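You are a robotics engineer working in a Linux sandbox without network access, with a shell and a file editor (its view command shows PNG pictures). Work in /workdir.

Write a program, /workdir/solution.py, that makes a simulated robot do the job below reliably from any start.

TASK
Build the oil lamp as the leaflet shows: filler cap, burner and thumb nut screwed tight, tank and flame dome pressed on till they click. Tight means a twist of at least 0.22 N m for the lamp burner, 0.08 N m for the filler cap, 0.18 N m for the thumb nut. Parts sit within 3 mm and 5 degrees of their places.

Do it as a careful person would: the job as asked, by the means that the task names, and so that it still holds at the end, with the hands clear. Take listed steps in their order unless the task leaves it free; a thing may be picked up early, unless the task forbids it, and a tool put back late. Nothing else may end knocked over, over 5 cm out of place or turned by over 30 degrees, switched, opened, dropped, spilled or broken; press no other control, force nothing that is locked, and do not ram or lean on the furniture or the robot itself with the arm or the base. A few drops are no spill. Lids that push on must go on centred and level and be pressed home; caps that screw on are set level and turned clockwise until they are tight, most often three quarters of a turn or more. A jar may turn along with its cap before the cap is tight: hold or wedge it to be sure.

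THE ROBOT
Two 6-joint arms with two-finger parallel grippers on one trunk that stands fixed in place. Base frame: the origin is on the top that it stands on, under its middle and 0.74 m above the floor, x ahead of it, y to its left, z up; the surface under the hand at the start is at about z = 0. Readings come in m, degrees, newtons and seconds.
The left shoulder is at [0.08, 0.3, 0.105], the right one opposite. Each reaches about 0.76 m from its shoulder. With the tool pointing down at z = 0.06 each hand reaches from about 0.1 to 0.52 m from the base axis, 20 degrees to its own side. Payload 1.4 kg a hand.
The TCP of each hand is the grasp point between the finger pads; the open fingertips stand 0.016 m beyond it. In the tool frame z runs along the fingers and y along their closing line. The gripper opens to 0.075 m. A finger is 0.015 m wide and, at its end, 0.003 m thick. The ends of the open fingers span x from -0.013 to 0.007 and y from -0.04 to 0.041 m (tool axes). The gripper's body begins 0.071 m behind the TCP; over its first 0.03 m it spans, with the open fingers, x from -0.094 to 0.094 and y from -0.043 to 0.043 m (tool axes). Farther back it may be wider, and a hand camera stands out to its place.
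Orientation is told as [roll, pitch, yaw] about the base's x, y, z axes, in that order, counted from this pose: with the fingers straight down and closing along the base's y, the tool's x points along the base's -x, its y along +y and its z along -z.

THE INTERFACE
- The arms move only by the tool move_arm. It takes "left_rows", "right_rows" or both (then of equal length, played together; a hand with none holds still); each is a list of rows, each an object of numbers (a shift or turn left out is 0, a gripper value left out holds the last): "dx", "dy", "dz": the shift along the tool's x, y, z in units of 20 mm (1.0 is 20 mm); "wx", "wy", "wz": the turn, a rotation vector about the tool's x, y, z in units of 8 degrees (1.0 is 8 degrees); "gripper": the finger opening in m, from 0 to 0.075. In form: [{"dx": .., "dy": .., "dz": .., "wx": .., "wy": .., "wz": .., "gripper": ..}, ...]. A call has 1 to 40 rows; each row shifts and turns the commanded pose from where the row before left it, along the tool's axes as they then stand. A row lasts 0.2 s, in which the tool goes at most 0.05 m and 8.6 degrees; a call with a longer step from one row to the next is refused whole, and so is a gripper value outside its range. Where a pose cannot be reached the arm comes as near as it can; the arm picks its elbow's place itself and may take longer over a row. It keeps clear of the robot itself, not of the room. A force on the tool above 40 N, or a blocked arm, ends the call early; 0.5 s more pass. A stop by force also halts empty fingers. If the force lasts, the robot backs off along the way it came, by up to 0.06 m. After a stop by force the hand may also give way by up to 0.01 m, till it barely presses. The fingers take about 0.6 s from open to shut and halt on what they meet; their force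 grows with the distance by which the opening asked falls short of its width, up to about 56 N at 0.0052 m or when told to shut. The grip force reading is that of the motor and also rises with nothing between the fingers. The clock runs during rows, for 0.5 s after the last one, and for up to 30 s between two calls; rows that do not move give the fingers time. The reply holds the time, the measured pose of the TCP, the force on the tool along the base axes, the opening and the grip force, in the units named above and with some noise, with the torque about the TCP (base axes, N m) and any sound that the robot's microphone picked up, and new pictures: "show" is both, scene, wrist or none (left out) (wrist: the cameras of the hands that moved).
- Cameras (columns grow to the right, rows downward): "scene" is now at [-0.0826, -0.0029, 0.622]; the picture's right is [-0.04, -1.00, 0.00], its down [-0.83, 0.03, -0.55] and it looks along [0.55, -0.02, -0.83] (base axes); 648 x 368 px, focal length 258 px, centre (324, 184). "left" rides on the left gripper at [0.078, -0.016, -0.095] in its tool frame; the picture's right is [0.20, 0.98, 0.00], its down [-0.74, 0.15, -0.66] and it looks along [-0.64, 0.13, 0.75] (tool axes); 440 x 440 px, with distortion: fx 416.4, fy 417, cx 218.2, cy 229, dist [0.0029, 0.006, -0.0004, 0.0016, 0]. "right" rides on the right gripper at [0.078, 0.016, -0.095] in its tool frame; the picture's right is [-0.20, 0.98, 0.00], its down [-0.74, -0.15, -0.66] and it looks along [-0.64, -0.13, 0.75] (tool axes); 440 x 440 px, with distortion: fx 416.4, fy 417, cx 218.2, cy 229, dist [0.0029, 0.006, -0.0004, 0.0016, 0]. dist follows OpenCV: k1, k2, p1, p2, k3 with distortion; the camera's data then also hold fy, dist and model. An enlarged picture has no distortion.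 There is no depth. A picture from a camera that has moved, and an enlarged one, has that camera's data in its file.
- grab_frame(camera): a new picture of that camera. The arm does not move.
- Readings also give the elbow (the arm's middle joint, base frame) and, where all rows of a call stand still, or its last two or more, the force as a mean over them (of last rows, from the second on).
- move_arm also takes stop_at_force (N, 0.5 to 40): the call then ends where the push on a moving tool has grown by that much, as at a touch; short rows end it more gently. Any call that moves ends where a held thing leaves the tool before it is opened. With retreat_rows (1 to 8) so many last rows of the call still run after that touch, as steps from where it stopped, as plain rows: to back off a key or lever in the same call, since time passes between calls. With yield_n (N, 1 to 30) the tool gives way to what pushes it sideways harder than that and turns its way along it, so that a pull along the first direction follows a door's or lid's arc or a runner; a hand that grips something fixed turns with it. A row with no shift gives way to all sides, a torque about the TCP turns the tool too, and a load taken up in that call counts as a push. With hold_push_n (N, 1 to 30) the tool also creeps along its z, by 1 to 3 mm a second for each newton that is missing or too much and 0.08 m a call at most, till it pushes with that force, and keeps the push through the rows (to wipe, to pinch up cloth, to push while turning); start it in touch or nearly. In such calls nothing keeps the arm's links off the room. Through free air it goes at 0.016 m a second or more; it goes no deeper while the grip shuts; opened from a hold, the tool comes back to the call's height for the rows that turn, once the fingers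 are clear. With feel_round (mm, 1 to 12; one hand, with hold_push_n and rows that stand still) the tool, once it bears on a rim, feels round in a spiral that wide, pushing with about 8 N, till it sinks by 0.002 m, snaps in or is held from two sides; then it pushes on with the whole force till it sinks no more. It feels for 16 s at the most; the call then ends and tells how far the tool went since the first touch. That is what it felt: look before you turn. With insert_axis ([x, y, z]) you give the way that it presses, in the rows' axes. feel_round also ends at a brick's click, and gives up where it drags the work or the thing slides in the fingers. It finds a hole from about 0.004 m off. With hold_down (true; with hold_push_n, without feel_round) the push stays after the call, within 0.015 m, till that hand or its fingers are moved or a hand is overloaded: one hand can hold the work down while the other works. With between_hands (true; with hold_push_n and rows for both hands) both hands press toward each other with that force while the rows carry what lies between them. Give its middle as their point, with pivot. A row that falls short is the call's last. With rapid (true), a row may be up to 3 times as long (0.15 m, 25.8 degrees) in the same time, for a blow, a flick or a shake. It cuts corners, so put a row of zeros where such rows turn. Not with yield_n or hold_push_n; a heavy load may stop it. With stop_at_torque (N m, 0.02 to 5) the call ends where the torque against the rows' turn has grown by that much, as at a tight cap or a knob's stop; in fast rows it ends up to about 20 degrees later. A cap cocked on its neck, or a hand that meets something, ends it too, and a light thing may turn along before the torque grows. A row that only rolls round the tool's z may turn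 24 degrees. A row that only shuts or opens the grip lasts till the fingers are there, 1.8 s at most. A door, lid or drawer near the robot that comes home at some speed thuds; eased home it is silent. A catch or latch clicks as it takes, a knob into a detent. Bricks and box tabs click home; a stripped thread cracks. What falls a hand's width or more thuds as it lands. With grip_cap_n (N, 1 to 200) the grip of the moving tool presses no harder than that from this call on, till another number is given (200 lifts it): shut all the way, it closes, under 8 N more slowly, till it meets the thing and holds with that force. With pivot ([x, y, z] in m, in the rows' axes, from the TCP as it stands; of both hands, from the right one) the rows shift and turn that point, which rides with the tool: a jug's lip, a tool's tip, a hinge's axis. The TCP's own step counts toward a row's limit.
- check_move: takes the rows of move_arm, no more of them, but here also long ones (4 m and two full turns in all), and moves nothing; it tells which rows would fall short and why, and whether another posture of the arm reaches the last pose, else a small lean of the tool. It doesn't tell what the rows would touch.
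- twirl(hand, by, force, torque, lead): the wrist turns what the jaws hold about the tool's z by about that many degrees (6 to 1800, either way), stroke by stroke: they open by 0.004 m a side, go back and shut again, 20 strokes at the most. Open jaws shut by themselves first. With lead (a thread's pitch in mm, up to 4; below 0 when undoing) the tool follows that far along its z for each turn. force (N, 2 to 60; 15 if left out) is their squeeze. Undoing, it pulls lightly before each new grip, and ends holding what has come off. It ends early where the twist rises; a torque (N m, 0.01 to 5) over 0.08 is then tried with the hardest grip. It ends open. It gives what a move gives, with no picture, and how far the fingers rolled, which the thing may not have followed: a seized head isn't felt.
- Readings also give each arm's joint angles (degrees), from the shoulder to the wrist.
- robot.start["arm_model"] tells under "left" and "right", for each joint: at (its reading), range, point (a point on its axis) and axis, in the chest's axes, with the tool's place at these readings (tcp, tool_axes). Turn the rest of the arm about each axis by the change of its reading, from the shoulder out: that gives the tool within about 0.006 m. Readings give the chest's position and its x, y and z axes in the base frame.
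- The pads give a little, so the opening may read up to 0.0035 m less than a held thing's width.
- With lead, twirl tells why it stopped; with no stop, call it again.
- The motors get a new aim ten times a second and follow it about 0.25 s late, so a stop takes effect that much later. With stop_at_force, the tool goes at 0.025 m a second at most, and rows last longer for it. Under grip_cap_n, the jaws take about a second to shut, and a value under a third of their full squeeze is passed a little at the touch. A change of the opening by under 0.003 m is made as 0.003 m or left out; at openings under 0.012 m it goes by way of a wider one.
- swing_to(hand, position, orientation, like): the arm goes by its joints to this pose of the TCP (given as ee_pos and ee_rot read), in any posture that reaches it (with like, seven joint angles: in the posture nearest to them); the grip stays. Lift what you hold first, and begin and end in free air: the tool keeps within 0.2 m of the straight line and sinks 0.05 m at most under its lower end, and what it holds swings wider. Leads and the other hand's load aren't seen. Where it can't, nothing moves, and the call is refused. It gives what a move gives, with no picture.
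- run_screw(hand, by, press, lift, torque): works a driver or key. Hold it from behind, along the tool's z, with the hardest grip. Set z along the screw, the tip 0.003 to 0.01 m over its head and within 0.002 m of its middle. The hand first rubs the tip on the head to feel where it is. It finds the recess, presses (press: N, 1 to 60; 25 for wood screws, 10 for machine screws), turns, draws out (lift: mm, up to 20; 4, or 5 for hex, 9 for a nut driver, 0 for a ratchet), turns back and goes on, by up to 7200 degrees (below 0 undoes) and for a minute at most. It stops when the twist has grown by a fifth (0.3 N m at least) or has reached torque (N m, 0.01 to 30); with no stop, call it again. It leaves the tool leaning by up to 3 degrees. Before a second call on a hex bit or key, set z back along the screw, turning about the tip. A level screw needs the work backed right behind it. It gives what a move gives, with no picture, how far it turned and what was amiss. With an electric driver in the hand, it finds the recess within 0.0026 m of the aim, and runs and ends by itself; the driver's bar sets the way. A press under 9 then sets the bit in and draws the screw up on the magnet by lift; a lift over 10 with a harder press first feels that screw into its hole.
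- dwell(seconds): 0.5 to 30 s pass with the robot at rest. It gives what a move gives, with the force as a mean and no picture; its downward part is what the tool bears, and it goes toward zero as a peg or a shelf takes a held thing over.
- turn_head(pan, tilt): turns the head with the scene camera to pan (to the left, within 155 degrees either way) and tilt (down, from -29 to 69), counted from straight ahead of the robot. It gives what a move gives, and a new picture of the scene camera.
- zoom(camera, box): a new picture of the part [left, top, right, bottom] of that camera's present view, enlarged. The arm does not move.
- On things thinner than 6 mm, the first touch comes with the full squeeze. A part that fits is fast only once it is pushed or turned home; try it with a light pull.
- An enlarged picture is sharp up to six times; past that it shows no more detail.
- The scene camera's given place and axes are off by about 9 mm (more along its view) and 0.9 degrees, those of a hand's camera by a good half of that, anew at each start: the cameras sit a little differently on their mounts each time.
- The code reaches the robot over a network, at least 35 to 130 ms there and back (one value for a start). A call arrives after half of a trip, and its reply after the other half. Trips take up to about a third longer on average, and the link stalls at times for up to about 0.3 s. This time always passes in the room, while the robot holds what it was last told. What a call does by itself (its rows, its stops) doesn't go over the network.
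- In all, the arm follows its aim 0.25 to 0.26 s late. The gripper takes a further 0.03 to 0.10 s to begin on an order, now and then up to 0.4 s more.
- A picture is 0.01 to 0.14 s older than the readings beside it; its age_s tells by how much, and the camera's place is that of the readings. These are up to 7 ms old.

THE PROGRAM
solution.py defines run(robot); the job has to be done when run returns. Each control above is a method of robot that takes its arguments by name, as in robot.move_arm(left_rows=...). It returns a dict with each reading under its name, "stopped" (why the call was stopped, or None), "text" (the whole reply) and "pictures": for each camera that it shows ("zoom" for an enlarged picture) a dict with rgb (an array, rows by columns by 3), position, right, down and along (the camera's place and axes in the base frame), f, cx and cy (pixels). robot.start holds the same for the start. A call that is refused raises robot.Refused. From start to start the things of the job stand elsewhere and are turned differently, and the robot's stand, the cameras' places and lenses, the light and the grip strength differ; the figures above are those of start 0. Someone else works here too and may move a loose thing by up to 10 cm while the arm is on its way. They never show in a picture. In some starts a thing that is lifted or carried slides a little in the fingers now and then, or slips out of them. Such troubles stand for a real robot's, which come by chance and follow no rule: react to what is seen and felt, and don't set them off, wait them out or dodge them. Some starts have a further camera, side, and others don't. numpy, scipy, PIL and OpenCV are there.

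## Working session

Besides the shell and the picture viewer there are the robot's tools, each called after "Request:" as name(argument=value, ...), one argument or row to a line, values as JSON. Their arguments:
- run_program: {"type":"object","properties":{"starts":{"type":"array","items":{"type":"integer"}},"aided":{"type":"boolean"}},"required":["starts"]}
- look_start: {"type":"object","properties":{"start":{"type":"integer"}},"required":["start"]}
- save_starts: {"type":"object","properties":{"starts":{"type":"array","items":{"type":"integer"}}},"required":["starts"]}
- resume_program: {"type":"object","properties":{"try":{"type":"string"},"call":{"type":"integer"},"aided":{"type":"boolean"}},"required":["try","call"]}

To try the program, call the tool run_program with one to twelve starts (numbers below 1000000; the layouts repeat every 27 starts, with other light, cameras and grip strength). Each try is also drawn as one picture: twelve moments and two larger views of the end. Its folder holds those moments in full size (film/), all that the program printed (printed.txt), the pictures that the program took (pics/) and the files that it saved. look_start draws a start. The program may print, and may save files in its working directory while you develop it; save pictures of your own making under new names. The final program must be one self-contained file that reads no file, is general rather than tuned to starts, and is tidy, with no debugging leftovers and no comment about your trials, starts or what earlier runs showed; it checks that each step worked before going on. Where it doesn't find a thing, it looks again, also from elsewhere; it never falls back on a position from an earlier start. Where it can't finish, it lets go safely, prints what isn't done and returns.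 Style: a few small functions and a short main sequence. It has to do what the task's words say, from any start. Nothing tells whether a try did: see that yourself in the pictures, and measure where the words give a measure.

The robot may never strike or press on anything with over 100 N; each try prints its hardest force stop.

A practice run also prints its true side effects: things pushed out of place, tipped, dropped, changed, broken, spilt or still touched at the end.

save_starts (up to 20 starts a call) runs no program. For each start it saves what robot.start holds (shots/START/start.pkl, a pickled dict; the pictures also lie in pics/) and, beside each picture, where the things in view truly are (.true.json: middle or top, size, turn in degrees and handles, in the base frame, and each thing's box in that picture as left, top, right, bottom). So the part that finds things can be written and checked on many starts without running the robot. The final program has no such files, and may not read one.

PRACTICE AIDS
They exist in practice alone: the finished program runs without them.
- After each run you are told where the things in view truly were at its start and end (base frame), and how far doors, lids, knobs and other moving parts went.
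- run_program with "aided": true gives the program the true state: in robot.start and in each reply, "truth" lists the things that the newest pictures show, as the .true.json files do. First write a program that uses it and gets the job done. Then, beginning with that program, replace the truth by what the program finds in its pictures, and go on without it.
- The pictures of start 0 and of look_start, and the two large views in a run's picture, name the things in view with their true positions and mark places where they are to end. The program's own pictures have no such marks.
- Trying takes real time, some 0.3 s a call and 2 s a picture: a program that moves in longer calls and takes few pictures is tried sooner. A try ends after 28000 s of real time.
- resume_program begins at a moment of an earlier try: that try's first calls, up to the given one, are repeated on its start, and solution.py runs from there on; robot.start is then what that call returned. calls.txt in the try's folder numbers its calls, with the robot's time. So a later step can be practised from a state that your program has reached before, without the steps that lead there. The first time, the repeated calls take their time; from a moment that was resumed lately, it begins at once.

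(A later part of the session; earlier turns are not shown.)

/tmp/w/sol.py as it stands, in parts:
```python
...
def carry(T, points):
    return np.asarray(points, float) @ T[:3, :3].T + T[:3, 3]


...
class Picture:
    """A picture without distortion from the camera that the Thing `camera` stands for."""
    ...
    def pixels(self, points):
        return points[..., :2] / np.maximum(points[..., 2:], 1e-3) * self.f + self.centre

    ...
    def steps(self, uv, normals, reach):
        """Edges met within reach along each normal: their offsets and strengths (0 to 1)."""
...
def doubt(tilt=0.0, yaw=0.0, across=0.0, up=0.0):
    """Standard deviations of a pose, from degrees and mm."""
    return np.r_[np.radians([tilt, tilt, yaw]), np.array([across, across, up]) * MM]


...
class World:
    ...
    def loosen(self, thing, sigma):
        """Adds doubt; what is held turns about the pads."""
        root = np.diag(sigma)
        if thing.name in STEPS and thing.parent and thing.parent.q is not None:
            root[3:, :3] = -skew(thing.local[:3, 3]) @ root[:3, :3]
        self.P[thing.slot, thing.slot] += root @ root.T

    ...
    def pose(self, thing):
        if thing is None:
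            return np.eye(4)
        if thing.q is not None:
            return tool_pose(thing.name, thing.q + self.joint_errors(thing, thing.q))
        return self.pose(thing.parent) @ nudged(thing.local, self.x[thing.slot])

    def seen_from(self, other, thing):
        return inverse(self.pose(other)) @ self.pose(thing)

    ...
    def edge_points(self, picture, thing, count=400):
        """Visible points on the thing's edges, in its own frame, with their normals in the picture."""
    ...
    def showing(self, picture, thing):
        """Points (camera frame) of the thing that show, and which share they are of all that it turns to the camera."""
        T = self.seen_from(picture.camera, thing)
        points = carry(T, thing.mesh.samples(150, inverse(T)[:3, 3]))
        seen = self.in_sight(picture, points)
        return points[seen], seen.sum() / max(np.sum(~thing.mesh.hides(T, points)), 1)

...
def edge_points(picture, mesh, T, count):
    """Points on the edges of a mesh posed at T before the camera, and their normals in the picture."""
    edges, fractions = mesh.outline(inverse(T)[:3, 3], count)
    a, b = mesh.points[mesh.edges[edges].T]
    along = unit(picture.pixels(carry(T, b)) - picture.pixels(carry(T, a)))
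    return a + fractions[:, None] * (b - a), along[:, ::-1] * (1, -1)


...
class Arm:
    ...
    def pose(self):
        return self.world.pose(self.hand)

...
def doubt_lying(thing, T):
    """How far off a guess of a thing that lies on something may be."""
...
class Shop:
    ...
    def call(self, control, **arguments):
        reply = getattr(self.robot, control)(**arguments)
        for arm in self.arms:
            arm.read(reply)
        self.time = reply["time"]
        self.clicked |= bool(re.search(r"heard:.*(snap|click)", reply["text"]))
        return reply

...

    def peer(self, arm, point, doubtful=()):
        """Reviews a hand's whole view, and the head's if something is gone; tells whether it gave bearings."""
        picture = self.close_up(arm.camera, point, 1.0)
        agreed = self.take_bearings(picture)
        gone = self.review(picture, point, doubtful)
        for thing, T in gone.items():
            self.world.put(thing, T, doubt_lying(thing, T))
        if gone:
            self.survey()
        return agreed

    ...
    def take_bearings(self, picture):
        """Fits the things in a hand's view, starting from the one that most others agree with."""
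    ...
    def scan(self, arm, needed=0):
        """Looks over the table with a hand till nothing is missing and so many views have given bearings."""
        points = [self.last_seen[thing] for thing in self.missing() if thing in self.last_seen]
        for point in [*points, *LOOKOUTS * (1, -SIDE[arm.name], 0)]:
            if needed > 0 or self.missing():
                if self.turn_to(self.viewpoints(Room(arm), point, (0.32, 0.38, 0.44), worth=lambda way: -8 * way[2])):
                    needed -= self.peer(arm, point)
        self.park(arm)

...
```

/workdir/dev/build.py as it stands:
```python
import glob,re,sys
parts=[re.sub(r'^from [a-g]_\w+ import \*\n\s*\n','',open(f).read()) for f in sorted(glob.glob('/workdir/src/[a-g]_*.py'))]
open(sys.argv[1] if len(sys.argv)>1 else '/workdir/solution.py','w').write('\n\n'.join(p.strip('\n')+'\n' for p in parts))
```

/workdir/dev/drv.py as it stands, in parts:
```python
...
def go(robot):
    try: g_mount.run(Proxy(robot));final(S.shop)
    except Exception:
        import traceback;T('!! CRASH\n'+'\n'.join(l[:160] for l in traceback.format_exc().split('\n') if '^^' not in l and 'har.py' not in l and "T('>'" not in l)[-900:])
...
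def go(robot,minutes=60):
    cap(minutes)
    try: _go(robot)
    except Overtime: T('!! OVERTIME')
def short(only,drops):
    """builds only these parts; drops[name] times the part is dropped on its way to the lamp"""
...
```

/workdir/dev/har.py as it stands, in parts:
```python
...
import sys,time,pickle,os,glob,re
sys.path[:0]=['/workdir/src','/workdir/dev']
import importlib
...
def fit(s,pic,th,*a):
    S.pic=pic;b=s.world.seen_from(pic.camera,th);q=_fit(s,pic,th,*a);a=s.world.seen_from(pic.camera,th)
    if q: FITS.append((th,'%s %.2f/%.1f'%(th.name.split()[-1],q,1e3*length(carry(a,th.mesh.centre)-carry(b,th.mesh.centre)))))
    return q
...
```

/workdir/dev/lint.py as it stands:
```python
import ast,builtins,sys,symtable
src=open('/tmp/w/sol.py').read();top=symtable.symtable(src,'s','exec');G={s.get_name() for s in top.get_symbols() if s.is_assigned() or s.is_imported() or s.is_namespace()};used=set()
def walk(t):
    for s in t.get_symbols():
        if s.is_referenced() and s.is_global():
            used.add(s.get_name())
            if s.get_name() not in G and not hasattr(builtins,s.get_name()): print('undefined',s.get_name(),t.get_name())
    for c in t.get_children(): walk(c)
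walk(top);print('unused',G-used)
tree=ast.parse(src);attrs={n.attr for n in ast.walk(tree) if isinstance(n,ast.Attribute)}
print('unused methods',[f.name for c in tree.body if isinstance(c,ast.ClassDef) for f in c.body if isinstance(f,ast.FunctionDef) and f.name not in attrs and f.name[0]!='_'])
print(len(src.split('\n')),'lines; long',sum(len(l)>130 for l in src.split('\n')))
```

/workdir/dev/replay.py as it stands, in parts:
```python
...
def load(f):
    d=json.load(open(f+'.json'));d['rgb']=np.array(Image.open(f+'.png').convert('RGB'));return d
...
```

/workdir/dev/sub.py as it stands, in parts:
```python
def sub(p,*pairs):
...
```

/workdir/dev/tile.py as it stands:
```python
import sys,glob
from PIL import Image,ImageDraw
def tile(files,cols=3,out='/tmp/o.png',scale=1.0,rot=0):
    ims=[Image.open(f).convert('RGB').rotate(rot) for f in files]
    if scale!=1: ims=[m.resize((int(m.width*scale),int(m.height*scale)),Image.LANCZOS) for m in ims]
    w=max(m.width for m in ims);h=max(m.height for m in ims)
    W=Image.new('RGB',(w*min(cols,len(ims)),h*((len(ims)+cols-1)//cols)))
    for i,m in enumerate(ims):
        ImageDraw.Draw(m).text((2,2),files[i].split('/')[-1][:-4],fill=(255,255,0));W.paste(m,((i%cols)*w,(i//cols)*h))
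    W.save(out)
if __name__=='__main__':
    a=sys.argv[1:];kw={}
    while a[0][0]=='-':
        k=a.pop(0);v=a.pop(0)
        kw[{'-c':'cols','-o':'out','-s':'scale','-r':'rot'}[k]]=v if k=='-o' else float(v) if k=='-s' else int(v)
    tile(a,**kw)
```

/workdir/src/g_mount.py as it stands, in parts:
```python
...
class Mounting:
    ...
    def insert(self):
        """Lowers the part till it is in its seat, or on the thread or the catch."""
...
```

```bash
cd /tmp/w; cat > t122.py <<'E'
import sys; sys.path.insert(0,'/workdir/dev')
from har import *
ims=[]
for n in (98,130,160,207,277):
    wb,cam,data,names=pickle.load(open('/workdir/runs/039_start122/raw%03d.pkl'%n,'rb'));w=pickle.loads(wb)
    cam=[t for t in w.things if t.name==cam][0] if isinstance(w.things,list) else w.things[cam]
    th=w.things['tank'];pic=Picture(cam,data);sv=w.x,w.P.copy();o=[]
    for sg in (doubt(),0.6*doubt_lying(th,w.pose(th))):
        w.x,w.P=sv[0],sv[1].copy();w.loosen(th,sg);P=w.P;x=w.x
        q=w.fit(pic,th,0.01);c=w.x-x;o.append('q %.2f surprise %.1f'%(q,c@np.linalg.pinv(P,1e-10,hermitian=True)@c))
    print(n,'faint %.3f'%pic.faint,'showing',w.showing(pic,th),o,len(w.edge_points(pic,th)[0]))
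    im=np.asarray(data['rgb']).astype(np.uint8).copy();Pn,nn=w.edge_points(pic,th);uv=pic.pixels(carry(w.seen_from(cam,th),Pn))
    off,st=pic.steps(uv,nn,6);sup=(st*np.exp(-.5*(off/1.2)**2)).max(1)
    for u,s_ in zip(np.round(uv).astype(int),sup): im[u[1]-1:u[1]+1,u[0]-1:u[0]+1]=(0,255,255) if s_>.4 else (255,0,0)
    ims.append(im)
Image.fromarray(np.vstack([np.hstack(ims[:3]),np.hstack(ims[3:]+[0*ims[0]])])).save('a.jpg',quality=90)
E
OMP_NUM_THREADS=1 python3 t122.py; grep -ho 'look [LR]: fingers[^M]*tank [0-9.]*' /workdir/runs/039_start1*/trace.txt | awk '{print $NF}' | sort -n | awk '{a[NR]=$1} END{print NR,a[1],a[int(NR*.05)],a[int(NR*.25)],a[int(NR*.5)]}'; for s in 100 112 114 115 116 117 119 120 121 122 123; do grep -m1 -A6 '> take tank' /workdir/runs/039_start$s/trace.txt | grep look | cut -c1-60 | tr '\n' ' '; echo; done
```

```text
98 faint 0.028 showing (array([[-0. , -0. ,  0.2],
       [ 0. , -0. ,  0.2],
       [-0. , -0. ,  0.1],
       [-0. ,  0. ,  0.2],
       [-0. ,  0. ,  0.2],
       [-0. , -0. ,  0.2],
       [-0. , -0. ,  0.1],
       [-0. , -0. ,  0.2],
       [-0. ,  0. ,  0.2],
       [-0. , -0.1,  0.1],
       [-0. , -0. ,  0.2],
       [-0. , -0. ,  0.2],
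       [ 0. , -0. ,  0.2],
       [-0. , -0. ,  0.2],
       [-0. , -0. ,  0.2],
       [-0. , -0. ,  0.2],
       [-0. , -0. ,  0.2],
       [ 0. , -0. ,  0.2],
       [-0. ,  0. ,  0.2],
       [-0. , -0. ,  0.2],
       [ 0. , -0. ,  0.2],
       [-0. , -0.1,  0.1],
       [ 0. , -0. ,  0.2],
       [-0. , -0.1,  0.1],
       [ 0. , -0. ,  0.2],
       [ 0. ,  0. ,  0.2],
       [ 0. ,  0. ,  0.2],
       [ 0. ,  0. ,  0.2],
       [-0. , -0. ,  0.2],
       [-0. , -0. ,  0.1],
       [ 0. , -0. ,  0.2],
       [-0. , -0. ,  0.2],
       [-0. , -0. ,  0.1],
       [ 0. , -0. ,  0.2],
       [-0. , -0. ,  0.2],
       [-0. , -0. ,  0.1],
       [-0. , -0. ,  0.2],
       [ 0. , -0. ,  0.2],
       [ 0. , -0.1,  0.1],
       [ 0. , -0.1,  0.1],
       [ 0. , -0. ,  0.2],
       [ 0. , -0.1,  0.1],
       [ 0. , -0.1,  0.1],
       [ 0. , -0.1,  0.1],
       [ 0. , -0.1,  0.1],
       [ 0. , -0. ,  0.1],
       [ 0. , -0. ,  0.1],
       [ 0. , -0. ,  0.2],
       [ 0. , -0.1,  0.1],
       [ 0. , -0. ,  0.2],
       [ 0. , -0. ,  0.2],
       [ 0. , -0. ,  0.2],
       [ 0. , -0.1,  0.1],
       [ 0. , -0. ,  0.2],
       [ 0. , -0.1,  0.1],
       [ 0. , -0.1,  0.1],
       [ 0. , -0. ,  0.1],
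       [ 0. , -0. ,  0.1],
       [ 0. , -0. ,  0.2],
       [ 0. , -0. ,  0.2],
       [ 0. , -0. ,  0.2],
       [ 0. , -0.1,  0.1],
       [ 0. , -0.1,  0.1],
       [ 0. , -0.1,  0.1],
       [ 0. , -0. ,  0.1],
       [ 0. ,  0. ,  0.2],
       [ 0. , -0.1,  0.1],
       [ 0. ,  0. ,  0.2],
       [ 0. ,  0. ,  0.2],
       [ 0. , -0.1,  0.1],
       [ 0. , -0. ,  0.2],
       [-0. , -0. ,  0.2],
       [-0. , -0. ,  0.2],
       [-0. , -0.1,  0.1],
       [-0. ,  0. ,  0.2],
       [-0. , -0. ,  0.2],
       [-0. , -0.1,  0.1],
       [-0. , -0. ,  0.1],
       [ 0. , -0. ,  0.2],
       [ 0. , -0. ,  0.1],
       [ 0. , -0. ,  0.1],
       [ 0. , -0. ,  0.1],
       [ 0. , -0. ,  0.1],
       [ 0. , -0. ,  0.1],
       [ 0. , -0. ,  0.1],
       [ 0. , -0. ,  0.1],
       [ 0. , -0. ,  0.1],
       [ 0. , -0. ,  0.1],
       [ 0. , -0. ,  0.1],
       [-0. , -0. ,  0.1],
       [-0. , -0. ,  0.1],
       [ 0. , -0. ,  0.1],
       [-0. , -0. ,  0.1],
       [ 0. , -0. ,  0.1],
       [ 0. , -0. ,  0.1],
       [-0. ,  0. ,  0.2],
       [ 0. ,  0. ,  0.2],
       [ 0. ,  0. ,  0.2],
       [-0. ,  0. ,  0.2]]), np.float64(0.8918918918918919)) ['q 0.35 surprise 34.2', 'q 0.31 surprise 2.0'] 285
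130 faint 0.028 showing (array([[-0. , -0. ,  0.2],
       [-0. , -0. ,  0.2],
       [-0. , -0. ,  0.2],
       [-0. , -0. ,  0.1],
       [-0. ,  0. ,  0.2],
       [-0. ,  0. ,  0.2],
       [-0. , -0. ,  0.1],
       [-0. , -0. ,  0.1],
       [-0. , -0. ,  0.2],
       [-0. ,  0. ,  0.2],
       [-0. , -0.1,  0.1],
       [-0. , -0. ,  0.2],
       [-0. , -0. ,  0.2],
       [ 0. , -0. ,  0.2],
       [-0. , -0. ,  0.2],
       [-0. , -0. ,  0.2],
       [-0. , -0. ,  0.2],
       [-0. , -0. ,  0.2],
       [ 0. , -0. ,  0.2],
       [-0. , -0. ,  0.2],
       [-0. , -0. ,  0.1],
       [-0. , -0. ,  0.2],
       [-0. , -0.1,  0.1],
       [ 0. , -0. ,  0.2],
       [-0. , -0.1,  0.1],
       [-0. , -0. ,  0.2],
       [ 0. ,  0. ,  0.2],
       [ 0. , -0. ,  0.2],
       [ 0. ,  0. ,  0.2],
       [-0. , -0. ,  0.2],
       [-0. , -0.1,  0.1],
       [ 0. , -0. ,  0.2],
       [-0. , -0. ,  0.2],
       [-0. , -0. ,  0.1],
       [ 0. , -0. ,  0.2],
       [-0. , -0. ,  0.2],
       [-0. , -0. ,  0.1],
       [-0. , -0. ,  0.2],
       [ 0. , -0. ,  0.2],
       [ 0. , -0.1,  0.1],
       [ 0. , -0. ,  0.2],
       [ 0. , -0.1,  0.1],
       [ 0. , -0.1,  0.1],
       [ 0. , -0. ,  0.1],
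       [ 0. , -0. ,  0.1],
       [ 0. , -0. ,  0.2],
       [ 0. , -0.1,  0.1],
       [ 0. , -0. ,  0.2],
       [ 0. , -0. ,  0.2],
       [ 0. , -0. ,  0.2],
       [ 0. , -0. ,  0.2],
       [ 0. , -0.1,  0.1],
       [ 0. , -0. ,  0.2],
       [ 0. , -0.1,  0.1],
       [ 0. , -0.1,  0.1],
       [ 0. , -0. ,  0.2],
       [ 0. , -0. ,  0.1],
       [ 0. , -0. ,  0.1],
       [ 0. , -0. ,  0.2],
       [ 0. , -0. ,  0.2],
       [ 0. , -0. ,  0.2],
       [ 0. , -0.1,  0.1],
       [ 0. , -0.1,  0.1],
       [-0. , -0.1,  0.1],
       [ 0. , -0. ,  0.1],
       [-0. ,  0. ,  0.2],
       [ 0. , -0.1,  0.1],
       [ 0. , -0. ,  0.2],
       [ 0. , -0. ,  0.2],
       [ 0. , -0.1,  0.1],
       [ 0. , -0. ,  0.2],
       [-0. , -0. ,  0.2],
       [-0. , -0.1,  0.1],
       [-0. , -0.1,  0.1],
       [-0. , -0. ,  0.2],
       [-0. , -0.1,  0.1],
       [-0. , -0. ,  0.1],
       [ 0. , -0. ,  0.2],
       [ 0. , -0. ,  0.1],
       [ 0. , -0. ,  0.1],
       [ 0. , -0. ,  0.1],
       [ 0. , -0. ,  0.1],
       [ 0. , -0. ,  0.1],
       [ 0. , -0. ,  0.1],
       [ 0. , -0. ,  0.1],
       [ 0. , -0.1,  0.1],
       [ 0. , -0. ,  0.1],
       [-0. , -0. ,  0.1],
       [-0. , -0. ,  0.1],
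       [-0. , -0. ,  0.1],
       [-0. , -0. ,  0.1],
       [ 0. , -0. ,  0.1],
       [ 0. , -0. ,  0.1],
       [-0. , -0. ,  0.2],
       [-0. ,  0. ,  0.2]]), np.float64(0.8558558558558559)) ['q 0.30 surprise 37.4', 'q 0.32 surprise 3.2'] 281
160 faint 0.035 showing (array([[-0. , -0.1,  0.1],
       [-0. , -0.1,  0.1],
       [ 0. , -0. ,  0.2],
       [ 0. , -0. ,  0.1],
       [ 0. , -0.1,  0.1],
       [ 0. ,  0. ,  0.2],
       [ 0. , -0. ,  0.2],
       [ 0. , -0. ,  0.2],
       [-0. , -0. ,  0.1],
       [ 0. , -0. ,  0.1],
       [ 0. , -0. ,  0.2],
       [ 0. , -0. ,  0.1],
       [ 0. , -0. ,  0.2],
       [-0. , -0. ,  0.1],
       [ 0. , -0.1,  0.1],
       [ 0. , -0. ,  0.2],
       [-0. , -0.1,  0.1],
       [ 0. , -0. ,  0.1],
       [ 0. , -0. ,  0.2],
       [ 0. ,  0. ,  0.2],
       [ 0. , -0. ,  0.2],
       [ 0. , -0. ,  0.2],
       [-0. , -0. ,  0.1],
       [-0. , -0.1,  0.1],
       [ 0. , -0. ,  0.1],
       [ 0. , -0. ,  0.2],
       [-0. , -0. ,  0.1],
       [ 0. , -0. ,  0.2],
       [ 0. , -0. ,  0.1],
       [ 0. , -0. ,  0.2],
       [-0. , -0. ,  0.1],
       [ 0. , -0. ,  0.1],
       [ 0. , -0. ,  0.2],
       [ 0. , -0. ,  0.2],
       [ 0. , -0.1,  0.1],
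       [ 0. , -0. ,  0.1],
       [ 0. , -0. ,  0.1],
       [ 0. , -0.1,  0.1],
       [-0. , -0. ,  0.1],
       [ 0. , -0. ,  0.2],
       [ 0. , -0. ,  0.2],
       [ 0. , -0.1,  0.1],
       [ 0. , -0. ,  0.1],
       [-0. , -0. ,  0.2],
       [-0. , -0. ,  0.2],
       [ 0. ,  0. ,  0.2],
       [-0. , -0. ,  0.2],
       [-0. , -0. ,  0.2],
       [-0. , -0. ,  0.2],
       [-0. , -0. ,  0.2],
       [-0. , -0. ,  0.1],
       [-0. , -0. ,  0.2],
       [-0. , -0. ,  0.2],
       [-0. , -0. ,  0.2],
       [-0. , -0. ,  0.2],
       [-0. , -0. ,  0.2],
       [-0. , -0. ,  0.2],
       [-0. , -0. ,  0.2],
       [ 0. ,  0. ,  0.2],
       [-0. , -0. ,  0.2],
       [-0. , -0. ,  0.1],
       [ 0. ,  0. ,  0.2],
       [-0. , -0. ,  0.2],
       [-0. ,  0. ,  0.2],
       [ 0. ,  0. ,  0.2],
       [-0. , -0. ,  0.2],
       [ 0. ,  0. ,  0.2],
       [-0. , -0. ,  0.2],
       [ 0. ,  0. ,  0.2],
       [ 0. ,  0. ,  0.2],
       [-0. , -0.1,  0.1],
       [-0. , -0. ,  0.2],
       [-0. , -0. ,  0.2],
       [-0. , -0. ,  0.1],
       [-0. ,  0. ,  0.2],
       [-0. , -0. ,  0.1],
       [ 0. , -0. ,  0.2],
       [ 0. , -0. ,  0.1],
       [ 0. , -0.1,  0.1],
       [ 0. , -0.1,  0.1],
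       [ 0. , -0.1,  0.1],
       [ 0. , -0. ,  0.2],
       [ 0. , -0. ,  0.2],
       [ 0. , -0. ,  0.2],
       [ 0. , -0. ,  0.2],
       [-0. , -0. ,  0.2],
       [-0. ,  0. ,  0.2],
       [ 0. ,  0. ,  0.2],
       [ 0. ,  0. ,  0.2],
       [ 0. ,  0. ,  0.2],
       [ 0. ,  0. ,  0.2],
       [ 0. , -0. ,  0.2],
       [ 0. ,  0. ,  0.2],
       [ 0. ,  0. ,  0.2],
       [ 0. , -0. ,  0.2],
       [ 0. , -0. ,  0.2],
       [ 0. , -0. ,  0.2],
       [ 0. , -0. ,  0.2],
       [ 0. , -0. ,  0.2],
       [ 0. , -0. ,  0.2],
       [ 0. , -0. ,  0.2],
       [-0. , -0. ,  0.1],
       [-0. , -0. ,  0.1],
       [ 0. , -0. ,  0.1],
       [ 0. , -0. ,  0.1],
       [-0. , -0.1,  0.1]]), np.float64(0.8983050847457628)) ['q 0.00 surprise 0.0', 'q 0.19 surprise 5.1'] 292
207 faint 0.035 showing (array([[ 0. , -0. ,  0.1],
       [ 0. , -0. ,  0.1],
       [-0. , -0. ,  0.1],
       [ 0. ,  0. ,  0.2],
       [ 0. , -0. ,  0.1],
       [ 0. , -0. ,  0.1],
       [-0. , -0. ,  0.1],
       [ 0. , -0. ,  0.1],
       [ 0. , -0. ,  0.1],
       [ 0. , -0. ,  0.1],
       [ 0. , -0. ,  0.1],
       [-0. , -0. ,  0.1],
       [ 0. , -0. ,  0.1],
       [ 0. , -0. ,  0.1],
       [-0. , -0. ,  0.1],
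       [-0. , -0. ,  0.1],
       [ 0. ,  0. ,  0.2],
       [ 0. ,  0. ,  0.2],
       [ 0. , -0. ,  0.1],
       [ 0. , -0. ,  0.1],
       [-0. , -0. ,  0.1],
       [-0. , -0. ,  0.1],
       [ 0. , -0. ,  0.1],
       [ 0. ,  0. ,  0.2],
       [-0. , -0. ,  0.1],
       [ 0. , -0. ,  0.1],
       [ 0. , -0. ,  0.1],
       [ 0. , -0. ,  0.1],
       [-0. , -0. ,  0.1],
       [ 0. , -0. ,  0.1],
       [ 0. , -0. ,  0.1],
       [ 0. , -0. ,  0.1],
       [-0. , -0. ,  0.1],
       [-0. , -0. ,  0.1],
       [-0. , -0. ,  0.1],
       [ 0. , -0. ,  0.1],
       [ 0. ,  0. ,  0.2],
       [-0. , -0. ,  0.1],
       [ 0. , -0. ,  0.1],
       [-0. , -0. ,  0.1],
       [-0. , -0. ,  0.1],
       [ 0. , -0. ,  0.1],
       [-0. , -0. ,  0.1],
       [-0. , -0. ,  0.1],
       [ 0. ,  0. ,  0.2],
       [-0. , -0. ,  0.1],
       [-0. , -0. ,  0.1],
       [-0. , -0. ,  0.1],
       [-0. , -0. ,  0.1],
       [-0. , -0. ,  0.1],
       [-0. ,  0. ,  0.2],
       [-0. ,  0. ,  0.2],
       [-0. , -0. ,  0.1],
       [-0. , -0. ,  0.1],
       [-0. ,  0. ,  0.2],
       [-0. , -0. ,  0.1],
       [-0. , -0. ,  0.1],
       [ 0. ,  0. ,  0.2],
       [-0. , -0. ,  0.1],
       [-0. , -0. ,  0.1],
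       [-0. ,  0. ,  0.2],
       [ 0. ,  0. ,  0.2],
       [-0. ,  0. ,  0.2],
       [ 0. ,  0. ,  0.2],
       [-0. ,  0. ,  0.2],
       [ 0. ,  0. ,  0.2],
       [ 0. ,  0. ,  0.2],
       [-0. , -0.1,  0.1],
       [-0. , -0. ,  0.1],
       [-0. , -0. ,  0.1],
       [-0. , -0. ,  0.2],
       [-0. , -0. ,  0.1],
       [ 0. , -0. ,  0.1],
       [ 0. , -0. ,  0.1],
       [ 0. ,  0. ,  0.2],
       [ 0. ,  0. ,  0.2],
       [ 0. , -0. ,  0.1],
       [ 0. ,  0. ,  0.2],
       [-0. , -0. ,  0.1],
       [-0. , -0. ,  0.1],
       [-0. , -0. ,  0.1],
       [-0. , -0. ,  0.1],
       [-0. ,  0. ,  0.1],
       [-0. ,  0. ,  0.1],
       [-0. ,  0. ,  0.1],
       [-0. ,  0. ,  0.1],
       [ 0. ,  0. ,  0.1],
       [ 0. ,  0. ,  0.2],
       [ 0. ,  0. ,  0.2],
       [ 0. ,  0. ,  0.1],
       [ 0. ,  0. ,  0.1],
       [ 0. ,  0. ,  0.1],
       [ 0. ,  0. ,  0.1],
       [ 0. , -0. ,  0.1],
       [ 0. ,  0. ,  0.1],
       [ 0. , -0. ,  0.1],
       [-0. , -0. ,  0.1],
       [-0. , -0. ,  0.1],
       [-0. , -0. ,  0.1],
       [-0. , -0. ,  0.1],
       [-0. , -0. ,  0.1]]), np.float64(0.8782608695652174)) ['q 0.28 surprise 0.4', 'q 0.28 surprise 0.4'] 281
277 faint 0.034 showing (array([[-0. , -0.1,  0.1],
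       [-0. , -0.1,  0.1],
       [-0. , -0.1,  0.1],
       [ 0. , -0. ,  0.2],
       [ 0. , -0. ,  0.2],
       [ 0. , -0. ,  0.1],
       [ 0. , -0. ,  0.1],
       [ 0. , -0. ,  0.2],
       [ 0. , -0. ,  0.1],
       [ 0. , -0. ,  0.2],
       [ 0. , -0. ,  0.1],
       [ 0. , -0.1,  0.1],
       [ 0. , -0. ,  0.2],
       [-0. , -0.1,  0.1],
       [ 0. , -0. ,  0.1],
       [ 0. , -0. ,  0.2],
       [ 0. , -0. ,  0.2],
       [ 0. , -0. ,  0.2],
       [ 0. , -0. ,  0.2],
       [ 0. , -0. ,  0.1],
       [-0. , -0. ,  0.1],
       [-0. , -0.1,  0.1],
       [ 0. , -0. ,  0.1],
       [ 0. , -0. ,  0.2],
       [ 0. , -0. ,  0.1],
       [ 0. , -0. ,  0.2],
       [ 0. , -0. ,  0.1],
       [ 0. , -0. ,  0.2],
       [ 0. , -0. ,  0.1],
       [ 0. , -0. ,  0.1],
       [ 0. , -0. ,  0.2],
       [ 0. , -0. ,  0.2],
       [ 0. , -0.1,  0.1],
       [ 0. , -0. ,  0.1],
       [ 0. , -0. ,  0.1],
       [ 0. , -0.1,  0.1],
       [ 0. , -0. ,  0.1],
       [ 0. , -0. ,  0.2],
       [ 0. , -0. ,  0.2],
       [ 0. , -0.1,  0.1],
       [ 0. , -0. ,  0.1],
       [ 0. , -0. ,  0.1],
       [ 0. , -0. ,  0.1],
       [-0. , -0. ,  0.2],
       [ 0. , -0. ,  0.2],
       [ 0. , -0. ,  0.2],
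       [ 0. , -0. ,  0.2],
       [-0. , -0. ,  0.2],
       [ 0. , -0. ,  0.2],
       [-0. , -0. ,  0.1],
       [ 0. , -0. ,  0.2],
       [ 0. , -0. ,  0.2],
       [ 0. , -0. ,  0.2],
       [ 0. , -0. ,  0.2],
       [ 0. , -0. ,  0.2],
       [-0. , -0. ,  0.2],
       [-0. , -0. ,  0.2],
       [ 0. ,  0. ,  0.2],
       [ 0. , -0. ,  0.2],
       [-0. , -0. ,  0.1],
       [ 0. ,  0. ,  0.2],
       [ 0. , -0. ,  0.2],
       [ 0. ,  0. ,  0.2],
       [ 0. , -0. ,  0.2],
       [ 0. ,  0. ,  0.2],
       [ 0. , -0. ,  0.2],
       [ 0. ,  0. ,  0.2],
       [ 0.1,  0. ,  0.2],
       [-0. , -0.1,  0.1],
       [-0. , -0. ,  0.2],
       [-0. , -0. ,  0.2],
       [-0. , -0. ,  0.2],
       [ 0. ,  0. ,  0.2],
       [-0. , -0. ,  0.1],
       [ 0. , -0.1,  0.1],
       [ 0. , -0. ,  0.2],
       [ 0.1, -0. ,  0.2],
       [ 0.1, -0. ,  0.2],
       [ 0. , -0. ,  0.2],
       [ 0. , -0. ,  0.2],
       [ 0. , -0. ,  0.2],
       [ 0. , -0. ,  0.2],
       [ 0. , -0. ,  0.2],
       [ 0. ,  0. ,  0.2],
       [ 0. ,  0. ,  0.2],
       [ 0. ,  0. ,  0.2],
       [ 0. ,  0. ,  0.2],
       [ 0. ,  0. ,  0.2],
       [ 0. , -0. ,  0.2],
       [ 0. ,  0. ,  0.2],
       [ 0. , -0. ,  0.2],
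       [ 0. , -0. ,  0.2],
       [ 0. , -0. ,  0.2],
       [ 0. , -0. ,  0.2],
       [ 0. , -0. ,  0.2],
       [ 0. , -0. ,  0.2],
       [ 0. , -0. ,  0.2],
       [ 0. , -0. ,  0.2],
       [ 0. , -0. ,  0.1],
       [ 0. , -0. ,  0.1],
       [ 0. , -0. ,  0.1],
       [ 0. , -0. ,  0.1],
       [ 0. , -0.1,  0.1]]), np.float64(0.865546218487395)) ['q 0.05 surprise 1.4', 'q 0.30 surprise 9.2'] 272
1104 0.38 0.56 0.67 0.73
  #95 look L: fingers 0.78/0.0, tank 0.66/1.6    #97 look L: fingers 0.81/0.0, tank 0.65/1.4  
  #110 look L: fingers 0.81/0.1, tank 0.73/1.8, stand 0.94/0   #112 look L: fingers 0.80/0.0, tank 0.66/1.5, washer 0.43/ 
  #150 look L: fingers 0.48/0.5, tank 0.75/0.9    #152 look L: fingers 0.60/0.2, tank 0.66/2.5  
  #116 look L: fingers 0.85/0.0, tank 0.74/3.2    #118 look L: fingers 0.85/0.0, tank 0.71/0.4  
  #84 look L: fingers 0.90/0.0, tank 0.66/2.3, rack 0.63/1.6   #86 look L: fingers 0.88/0.0, tank 0.69/0.8  
  #127 look L: fingers 0.83/0.1, tank 0.68/0.4    #129 look L: fingers 0.83/0.0, tank 0.64/0.6  
  #89 look L: fingers 0.69/0.3, tank 0.45/3.3, stand 0.43/1.   #91 look L: fingers 0.69/0.2, tank 0.51/1.2, stand 0.43/0. 
  #167 look L: fingers 0.80/0.1, tank 0.67/2.3, stand 0.70/0   #169 look L: fingers 0.85/0.0, tank 0.65/0.3, stand 0.66/0 
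  #79 look L: fingers 0.80/0.2, tank 0.44/8.5, stand 0.52/2.   #81 look L: fingers 0.85/0.1, tank 0.56/1.5, stand 0.51/0. 
  #98 look L:  MISS tank 
  #65 look L: fingers 0.65/0.3, tank 0.73/2.0, stand 0.48/1. 
```

View /tmp/w/a.jpg

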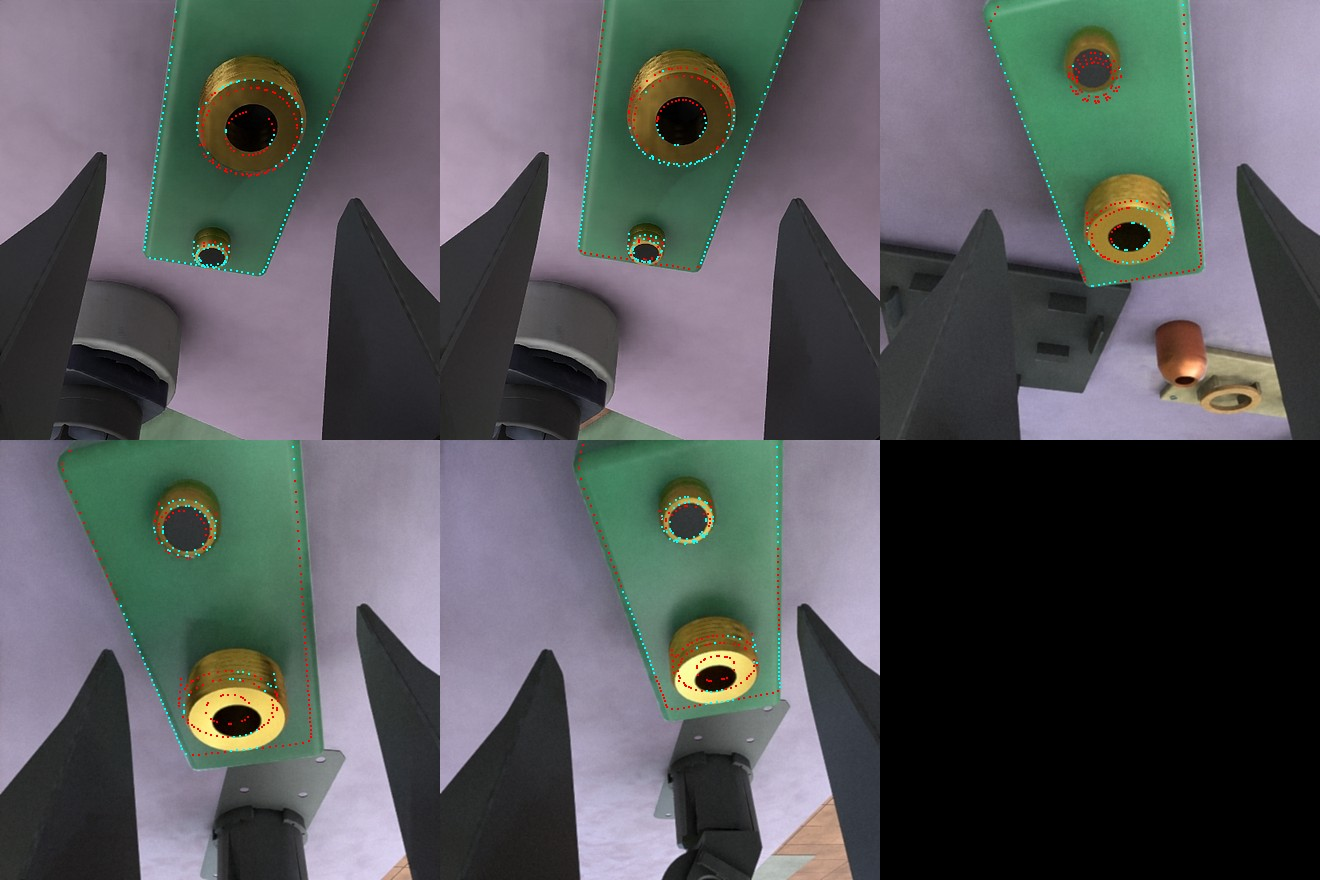

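```bash
cd /workdir/runs; sed -n '1,/== checkpoint/p' 039_start122/trace.txt | grep 'look\|bearings\|calib' | cut -c1-230; grep -h 'look [LR]: fingers' 039_start122/trace.txt | awk '{print $3, substr($5,1,4)}' | awk '{printf "%s%s ", $1,$2}' | cut -c1-900; echo; grep -h calib 039_start11[45]/trace.txt | cut -c1-200; sed -n '/^class World/,/def edge_points/p' ../src/c_vision.py | grep -A22 'def add_hand\|def moved\|def age' | head -75
```

```text
  #2 look L: fingers 0.87/6.1 
  #4 look L: fingers 0.85/0.3 
  #7 look R: fingers 0.74/8.2 
  #9 look R: fingers 0.78/0.3 
  #24 bearings scene False 
  #28 bearings left camera True stand 0.59/0.2, tank 0.74/0.1, rack 0.52/0.3, washer 0.40/5.1, collar 0.65/0.3, dome 0.75/0.2
  #32 bearings left camera False rack 0.39/8.3, wick 0.38/3.4
  #35 bearings left camera True stand 0.54/0.0, tank 0.61/0.4, rack 0.86/0.1, dome 0.65/0.1
  #39 bearings left camera True stand 0.56/0.2, cap 0.56/0.1, washer 0.50/0.5, burner 0.50/0.1, collar 0.65/0.1, dome 0.85/0.1, nut 0.59/0.3, chimney 0.72/0.1
  #45 bearings right camera False stand 0.34/27.1, burner 0.41/6.5
  #58 bearings scene True stand 0.66/0.0, tank 0.74/0.1, rack 0.66/0.1, cap 0.72/0.0, burner 0.55/0.0, collar 0.67/0.1, dome 0.68/0.1, nut 0.82/0.1, chimney 0.60/0.1, reflector 0.74/0.1
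  #62 bearings right camera False burner 0.39/5.4
  #66 bearings right camera False chimney 0.36/4.9
  #69 bearings right camera False 
  #72 bearings right camera False 
  #76 bearings right camera False 
  #81 bearings right camera False stand 0.30/2.9
  #85 bearings right camera False 
  calib left [0.97, -1.75, 0.78, -5.98, 1.7, 1.12] sd [0.17, 0.18, 0.21, 0.14, 0.08, 0.19] cam [0.23, -0.04, -0.25] [-2.2, -2.8, 3.6]
  calib right [-3.31, 0.06, -0.23, -0.18, 0.37, -1.48] sd [0.18, 0.27, 0.33, 0.28, 0.18, 0.33] cam [-0.35, 0.5, 0.13] [-0.4, -4.4, 6.2]
L:0.87 L:0.85 R:0.74 R:0.78 L:0.40 R:0.49 R:0.57 R:0.59 R:0.57 R:0.72 R:0.72 R:0.84 R:0.85 R:0.80 R:0.76 L:0.49 L:0.67 L:0.73 L:0.78 L:0.77 R:0.66 L:0.80 R:0.66 L:0.82 R:0.68 L:0.82 R:0.68 L:0.82 R:0.68 L:0.76 R:0.65 R:0.87 R:0.87 R:0.86 R:0.71 R:0.67 R:0.67 R:0.68 R:0.73 R:0.70 R:0.70 R:0.78 R:0.78 R:0.77 R:0.78 R:0.55 L:0.64 L:0.65 L:0.81 L:0.87 L:0.85 L:0.85 L:0.83 L:0.86 L:0.85 L:0.85 L:0.86 L:0.86 L:0.87 L:0.85 L:0.85 L:0.85 R:0.69 R:0.60 R:0.60 R:0.66 R:0.78 R:0.74 R:0.77 R:0.74 R:0.77 R:0.76 R:0.74 R:0.69 R:0.70 R:0.68 R:0.80 R:0.79 R:0.73 R:0.74 R:0.74 R:0.73 R:0.76 R:0.79 R:0.79 R:0.75 R:0.71 R:0.78 R:0.77 R:0.76 R:0.76 R:0.76 R:0.77 R:0.77 R:0.83 L:0.89 L:0.90 L:0.82 L:0.84 L:0.71 L:0.74 L:0.74 L:0.76 L:0.76 L:0.76 L:0.73 R:0.89 R:0.61 R:0.67 R:0.68 R:0.79 R:0.69 R:0.72 R:0.72 R:0.75 R:0.74 R:0.72 L:0.49 L:0.56 L:0.60 L:0.82 L:0.83 L:0.80 L:0.79 L:0.78 L:0.78 L:0.81 L:0.81 L:0.

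  calib left [-1.13, -0.42, -0.06, 0.6, 0.05, -1.69] sd [0.15, 0.18, 0.25, 0.2, 0.11, 0.19] cam [-0.65, 0.31, -0.08] [-7.3, -2.8, -1.5]
  calib right [0.38, 0.02, -0.4, -2.23, -0.08, 2.04] sd [0.13, 0.19, 0.24, 0.18, 0.12, 0.21] cam [-0.36, 0.04, -0.34] [4.7, 2.9, -0.0]
  calib left [0.25, 0.05, -0.1, 1.56, 0.64, -1.72] sd [0.16, 0.19, 0.24, 0.19, 0.11, 0.26] cam [-0.07, -0.44, 0.12] [4.9, -0.4, -3.1]
  calib right [-0.04, -0.53, 0.17, 2.14, 0.26, -1.87] sd [0.22, 0.2, 0.26, 0.2, 0.22, 0.26] cam [0.42, -0.11, -0.24] [4.8, 0.6, -3.1]
    def add_hand(self, name, q):
        hand = self.add(Thing(name), 18)
        hand.q = q
        self.forget(hand, np.r_[JOINT_OFFSETS, 0.25 * JOINT_GIVE, JOINT_SLACK])
        self.x[hand.slot][6:12] = JOINT_GIVE
        return hand

    def forget(self, thing, sigma):
        self.x[thing.slot], self.P[thing.slot], self.P[:, thing.slot] = 0, 0, 0
        self.loosen(thing, sigma)

    def loosen(self, thing, sigma):
        """Adds doubt; what is held turns about the pads."""
        root = np.diag(sigma)
        if thing.name in STEPS and thing.parent and thing.parent.q is not None:
            root[3:, :3] = -skew(thing.local[:3, 3]) @ root[:3, :3]
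        self.P[thing.slot, thing.slot] += root @ root.T

    def put(self, thing, T, sigma, parent=None):
        """The thing is at T in its parent's frame, give or take sigma."""
        thing.parent, thing.local = parent, T
        self.forget(thing, sigma)

--
    def moved(self, hand, q):
        """New readings of an arm: the farther it went, the more its slack has changed."""
        way = np.abs(q - hand.q)
        keep = np.exp(-np.minimum(way, 1) * 0.15 - way.max() / 40)
        slack = np.arange(hand.slot.stop - 6, hand.slot.stop)
        self.x[slack] *= keep
        self.P[slack] *= keep[:, None]
        self.P[:, slack] *= keep
        self.P[slack, slack] += (1 - keep ** 2) * JOINT_SLACK ** 2
        hand.q = q

    def age(self, camera):
        """A little fresh doubt before each picture keeps the filter willing to learn."""
        self.loosen(camera, doubt(0.02, 0.02, 0.04, 0.04))
        if camera.parent:
            self.loosen(camera.parent, np.r_[0.015 * JOINT_OFFSETS, np.zeros(12)])

    def joint_errors(self, hand, q):
        offset, give, slack = self.x[hand.slot].reshape(3, 6)
        return np.degrees(offset + give * weight_torques(hand.name, q) + slack)

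    def placed(self):
        return [thing for thing in self.things.values() if thing.local is not None and thing.known()]

    def pose(self, thing):
        if thing is None:
            return np.eye(4)
        if thing.q is not None:
            return tool_pose(thing.name, thing.q + self.joint_errors(thing, thing.q))
        return self.pose(thing.parent) @ nudged(thing.local, self.x[thing.slot])

    def seen_from(self, other, thing):
        return inverse(self.pose(other)) @ self.pose(thing)
```

```bash
cd /workdir/runs; for f in 03[1-9]_start*/trace.txt; do n=$(sed -n '1,/== checkpoint/p' $f | grep -c 'bearings .* camera False'); [ $n -ge 2 ] && echo -n "${f%%/*}:$n "; done; echo; ls -d 03[1-9]_start*/trace.txt | wc -l; cd 039_start122; python3 ../../dev/tile.py -c 3 -o /tmp/w/a.jpg v028.jpg v032.jpg v035.jpg v045.jpg v062.jpg v069.jpg; sed -n '/#24 bear/,/#62 bear/p' trace.txt | grep -v '^#' | cut -c1-250
```

```text
031_start25:5 031_start44:2 032_start28:5 033_start64:5 034_start71:2 034_start74:2 035_start78:2 035_start79:31 035_start83:2 039_start100:4 039_start114:5 039_start118:5 039_start122:9 
52
  #24 bearings scene False 
  find stand True 15.6s
  find tank True 5.3s
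  find rack True 7.9s
  find leaflet True 23.9s
  find cap True 1.6s
  find washer True 2.9s
  find burner True 3.1s
  find wick True 1.9s
  find collar True 2.6s
  find dome True 1.8s
  find nut True 2.0s
  find chimney True 4.2s
  find reflector True 16.2s
  survey stand [389,38,106]; tank [190,62,33]; rack [406,318,49]; leaflet [661,-142,131]; cap [331,-293,7]; washer [414,245,10]; burner [327,-141,22]; wick [405,312,60]; collar [451,-118,10]; dome [353,170,20]; nut [512,-264,7]; chimney [400,-374,80]
  #28 bearings left camera True stand 0.59/0.2, tank 0.74/0.1, rack 0.52/0.3, washer 0.40/5.1, collar 0.65/0.3, dome 0.75/0.2
  #32 bearings left camera False rack 0.39/8.3, wick 0.38/3.4
  #35 bearings left camera True stand 0.54/0.0, tank 0.61/0.4, rack 0.86/0.1, dome 0.65/0.1
  #39 bearings left camera True stand 0.56/0.2, cap 0.56/0.1, washer 0.50/0.5, burner 0.50/0.1, collar 0.65/0.1, dome 0.85/0.1, nut 0.59/0.3, chimney 0.72/0.1
  #45 bearings right camera False stand 0.34/27.1, burner 0.41/6.5
  find tank False 2.4s
  #45 review gone ['tank'] tank ?
  #58 bearings scene True stand 0.66/0.0, tank 0.74/0.1, rack 0.66/0.1, cap 0.72/0.0, burner 0.55/0.0, collar 0.67/0.1, dome 0.68/0.1, nut 0.82/0.1, chimney 0.60/0.1, reflector 0.74/0.1
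  survey stand [406,29,105]; tank [207,56,33]; rack [428,308,49]; leaflet [661,-142,131]; cap [342,-301,7]; washer [434,236,11]; burner [340,-149,22]; wick [422,299,60] L5; collar [465,-128,10]; dome [372,161,20]; nut [524,-275,7]; chimney [410,-383,
  #62 bearings right camera False burner 0.39/5.4
```

View /tmp/w/a.jpg

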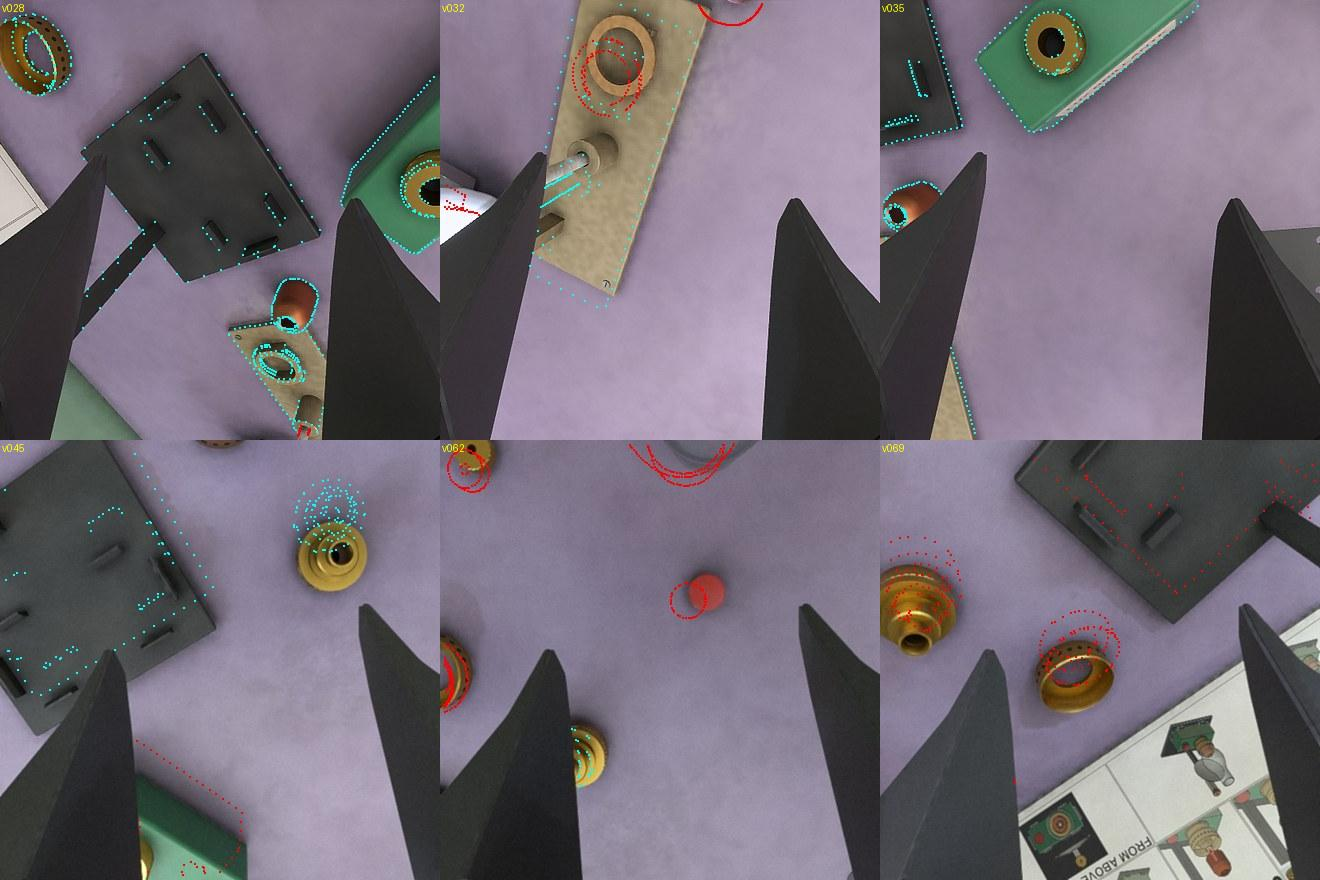

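```bash
cd /workdir; python3 - <<'E'
import sys; sys.path.insert(0,'dev')
from sub import sub
sub('e_shop.py',
('''    def peer(self, arm, point, doubtful=()):''','''    def peer(self, arm, point, doubtful=(), wary=False):'''),
('''        agreed = self.take_bearings(picture)
''','''        agreed = self.take_bearings(picture)
        if wary and not agreed:  # a camera that has yet to find its bearings would misplace things
            return False
'''),
('''needed -= self.peer(arm, point)''','''needed -= self.peer(arm, point, wary=needed > 0)'''),
('''        for arm in self.arms:
            self.scan(arm, 3)
''','''        for needed, arm in itertools.product((3, 0), self.arms):
            self.scan(arm, needed)
'''))
E
grep -n "peer" dev/har.py dev/drv.py; python3 dev/build.py /tmp/w/sol.py && python3 dev/lint.py; cat > solution.py <<'E'
import sys; sys.path.insert(0,'/workdir/dev')
from drv import *
def run(robot):
    short(('tank','washer'),{'washer':2})
    go(robot,17)
E
```

```text
unused {'run'}
unused methods []
2472 lines; long 1
```

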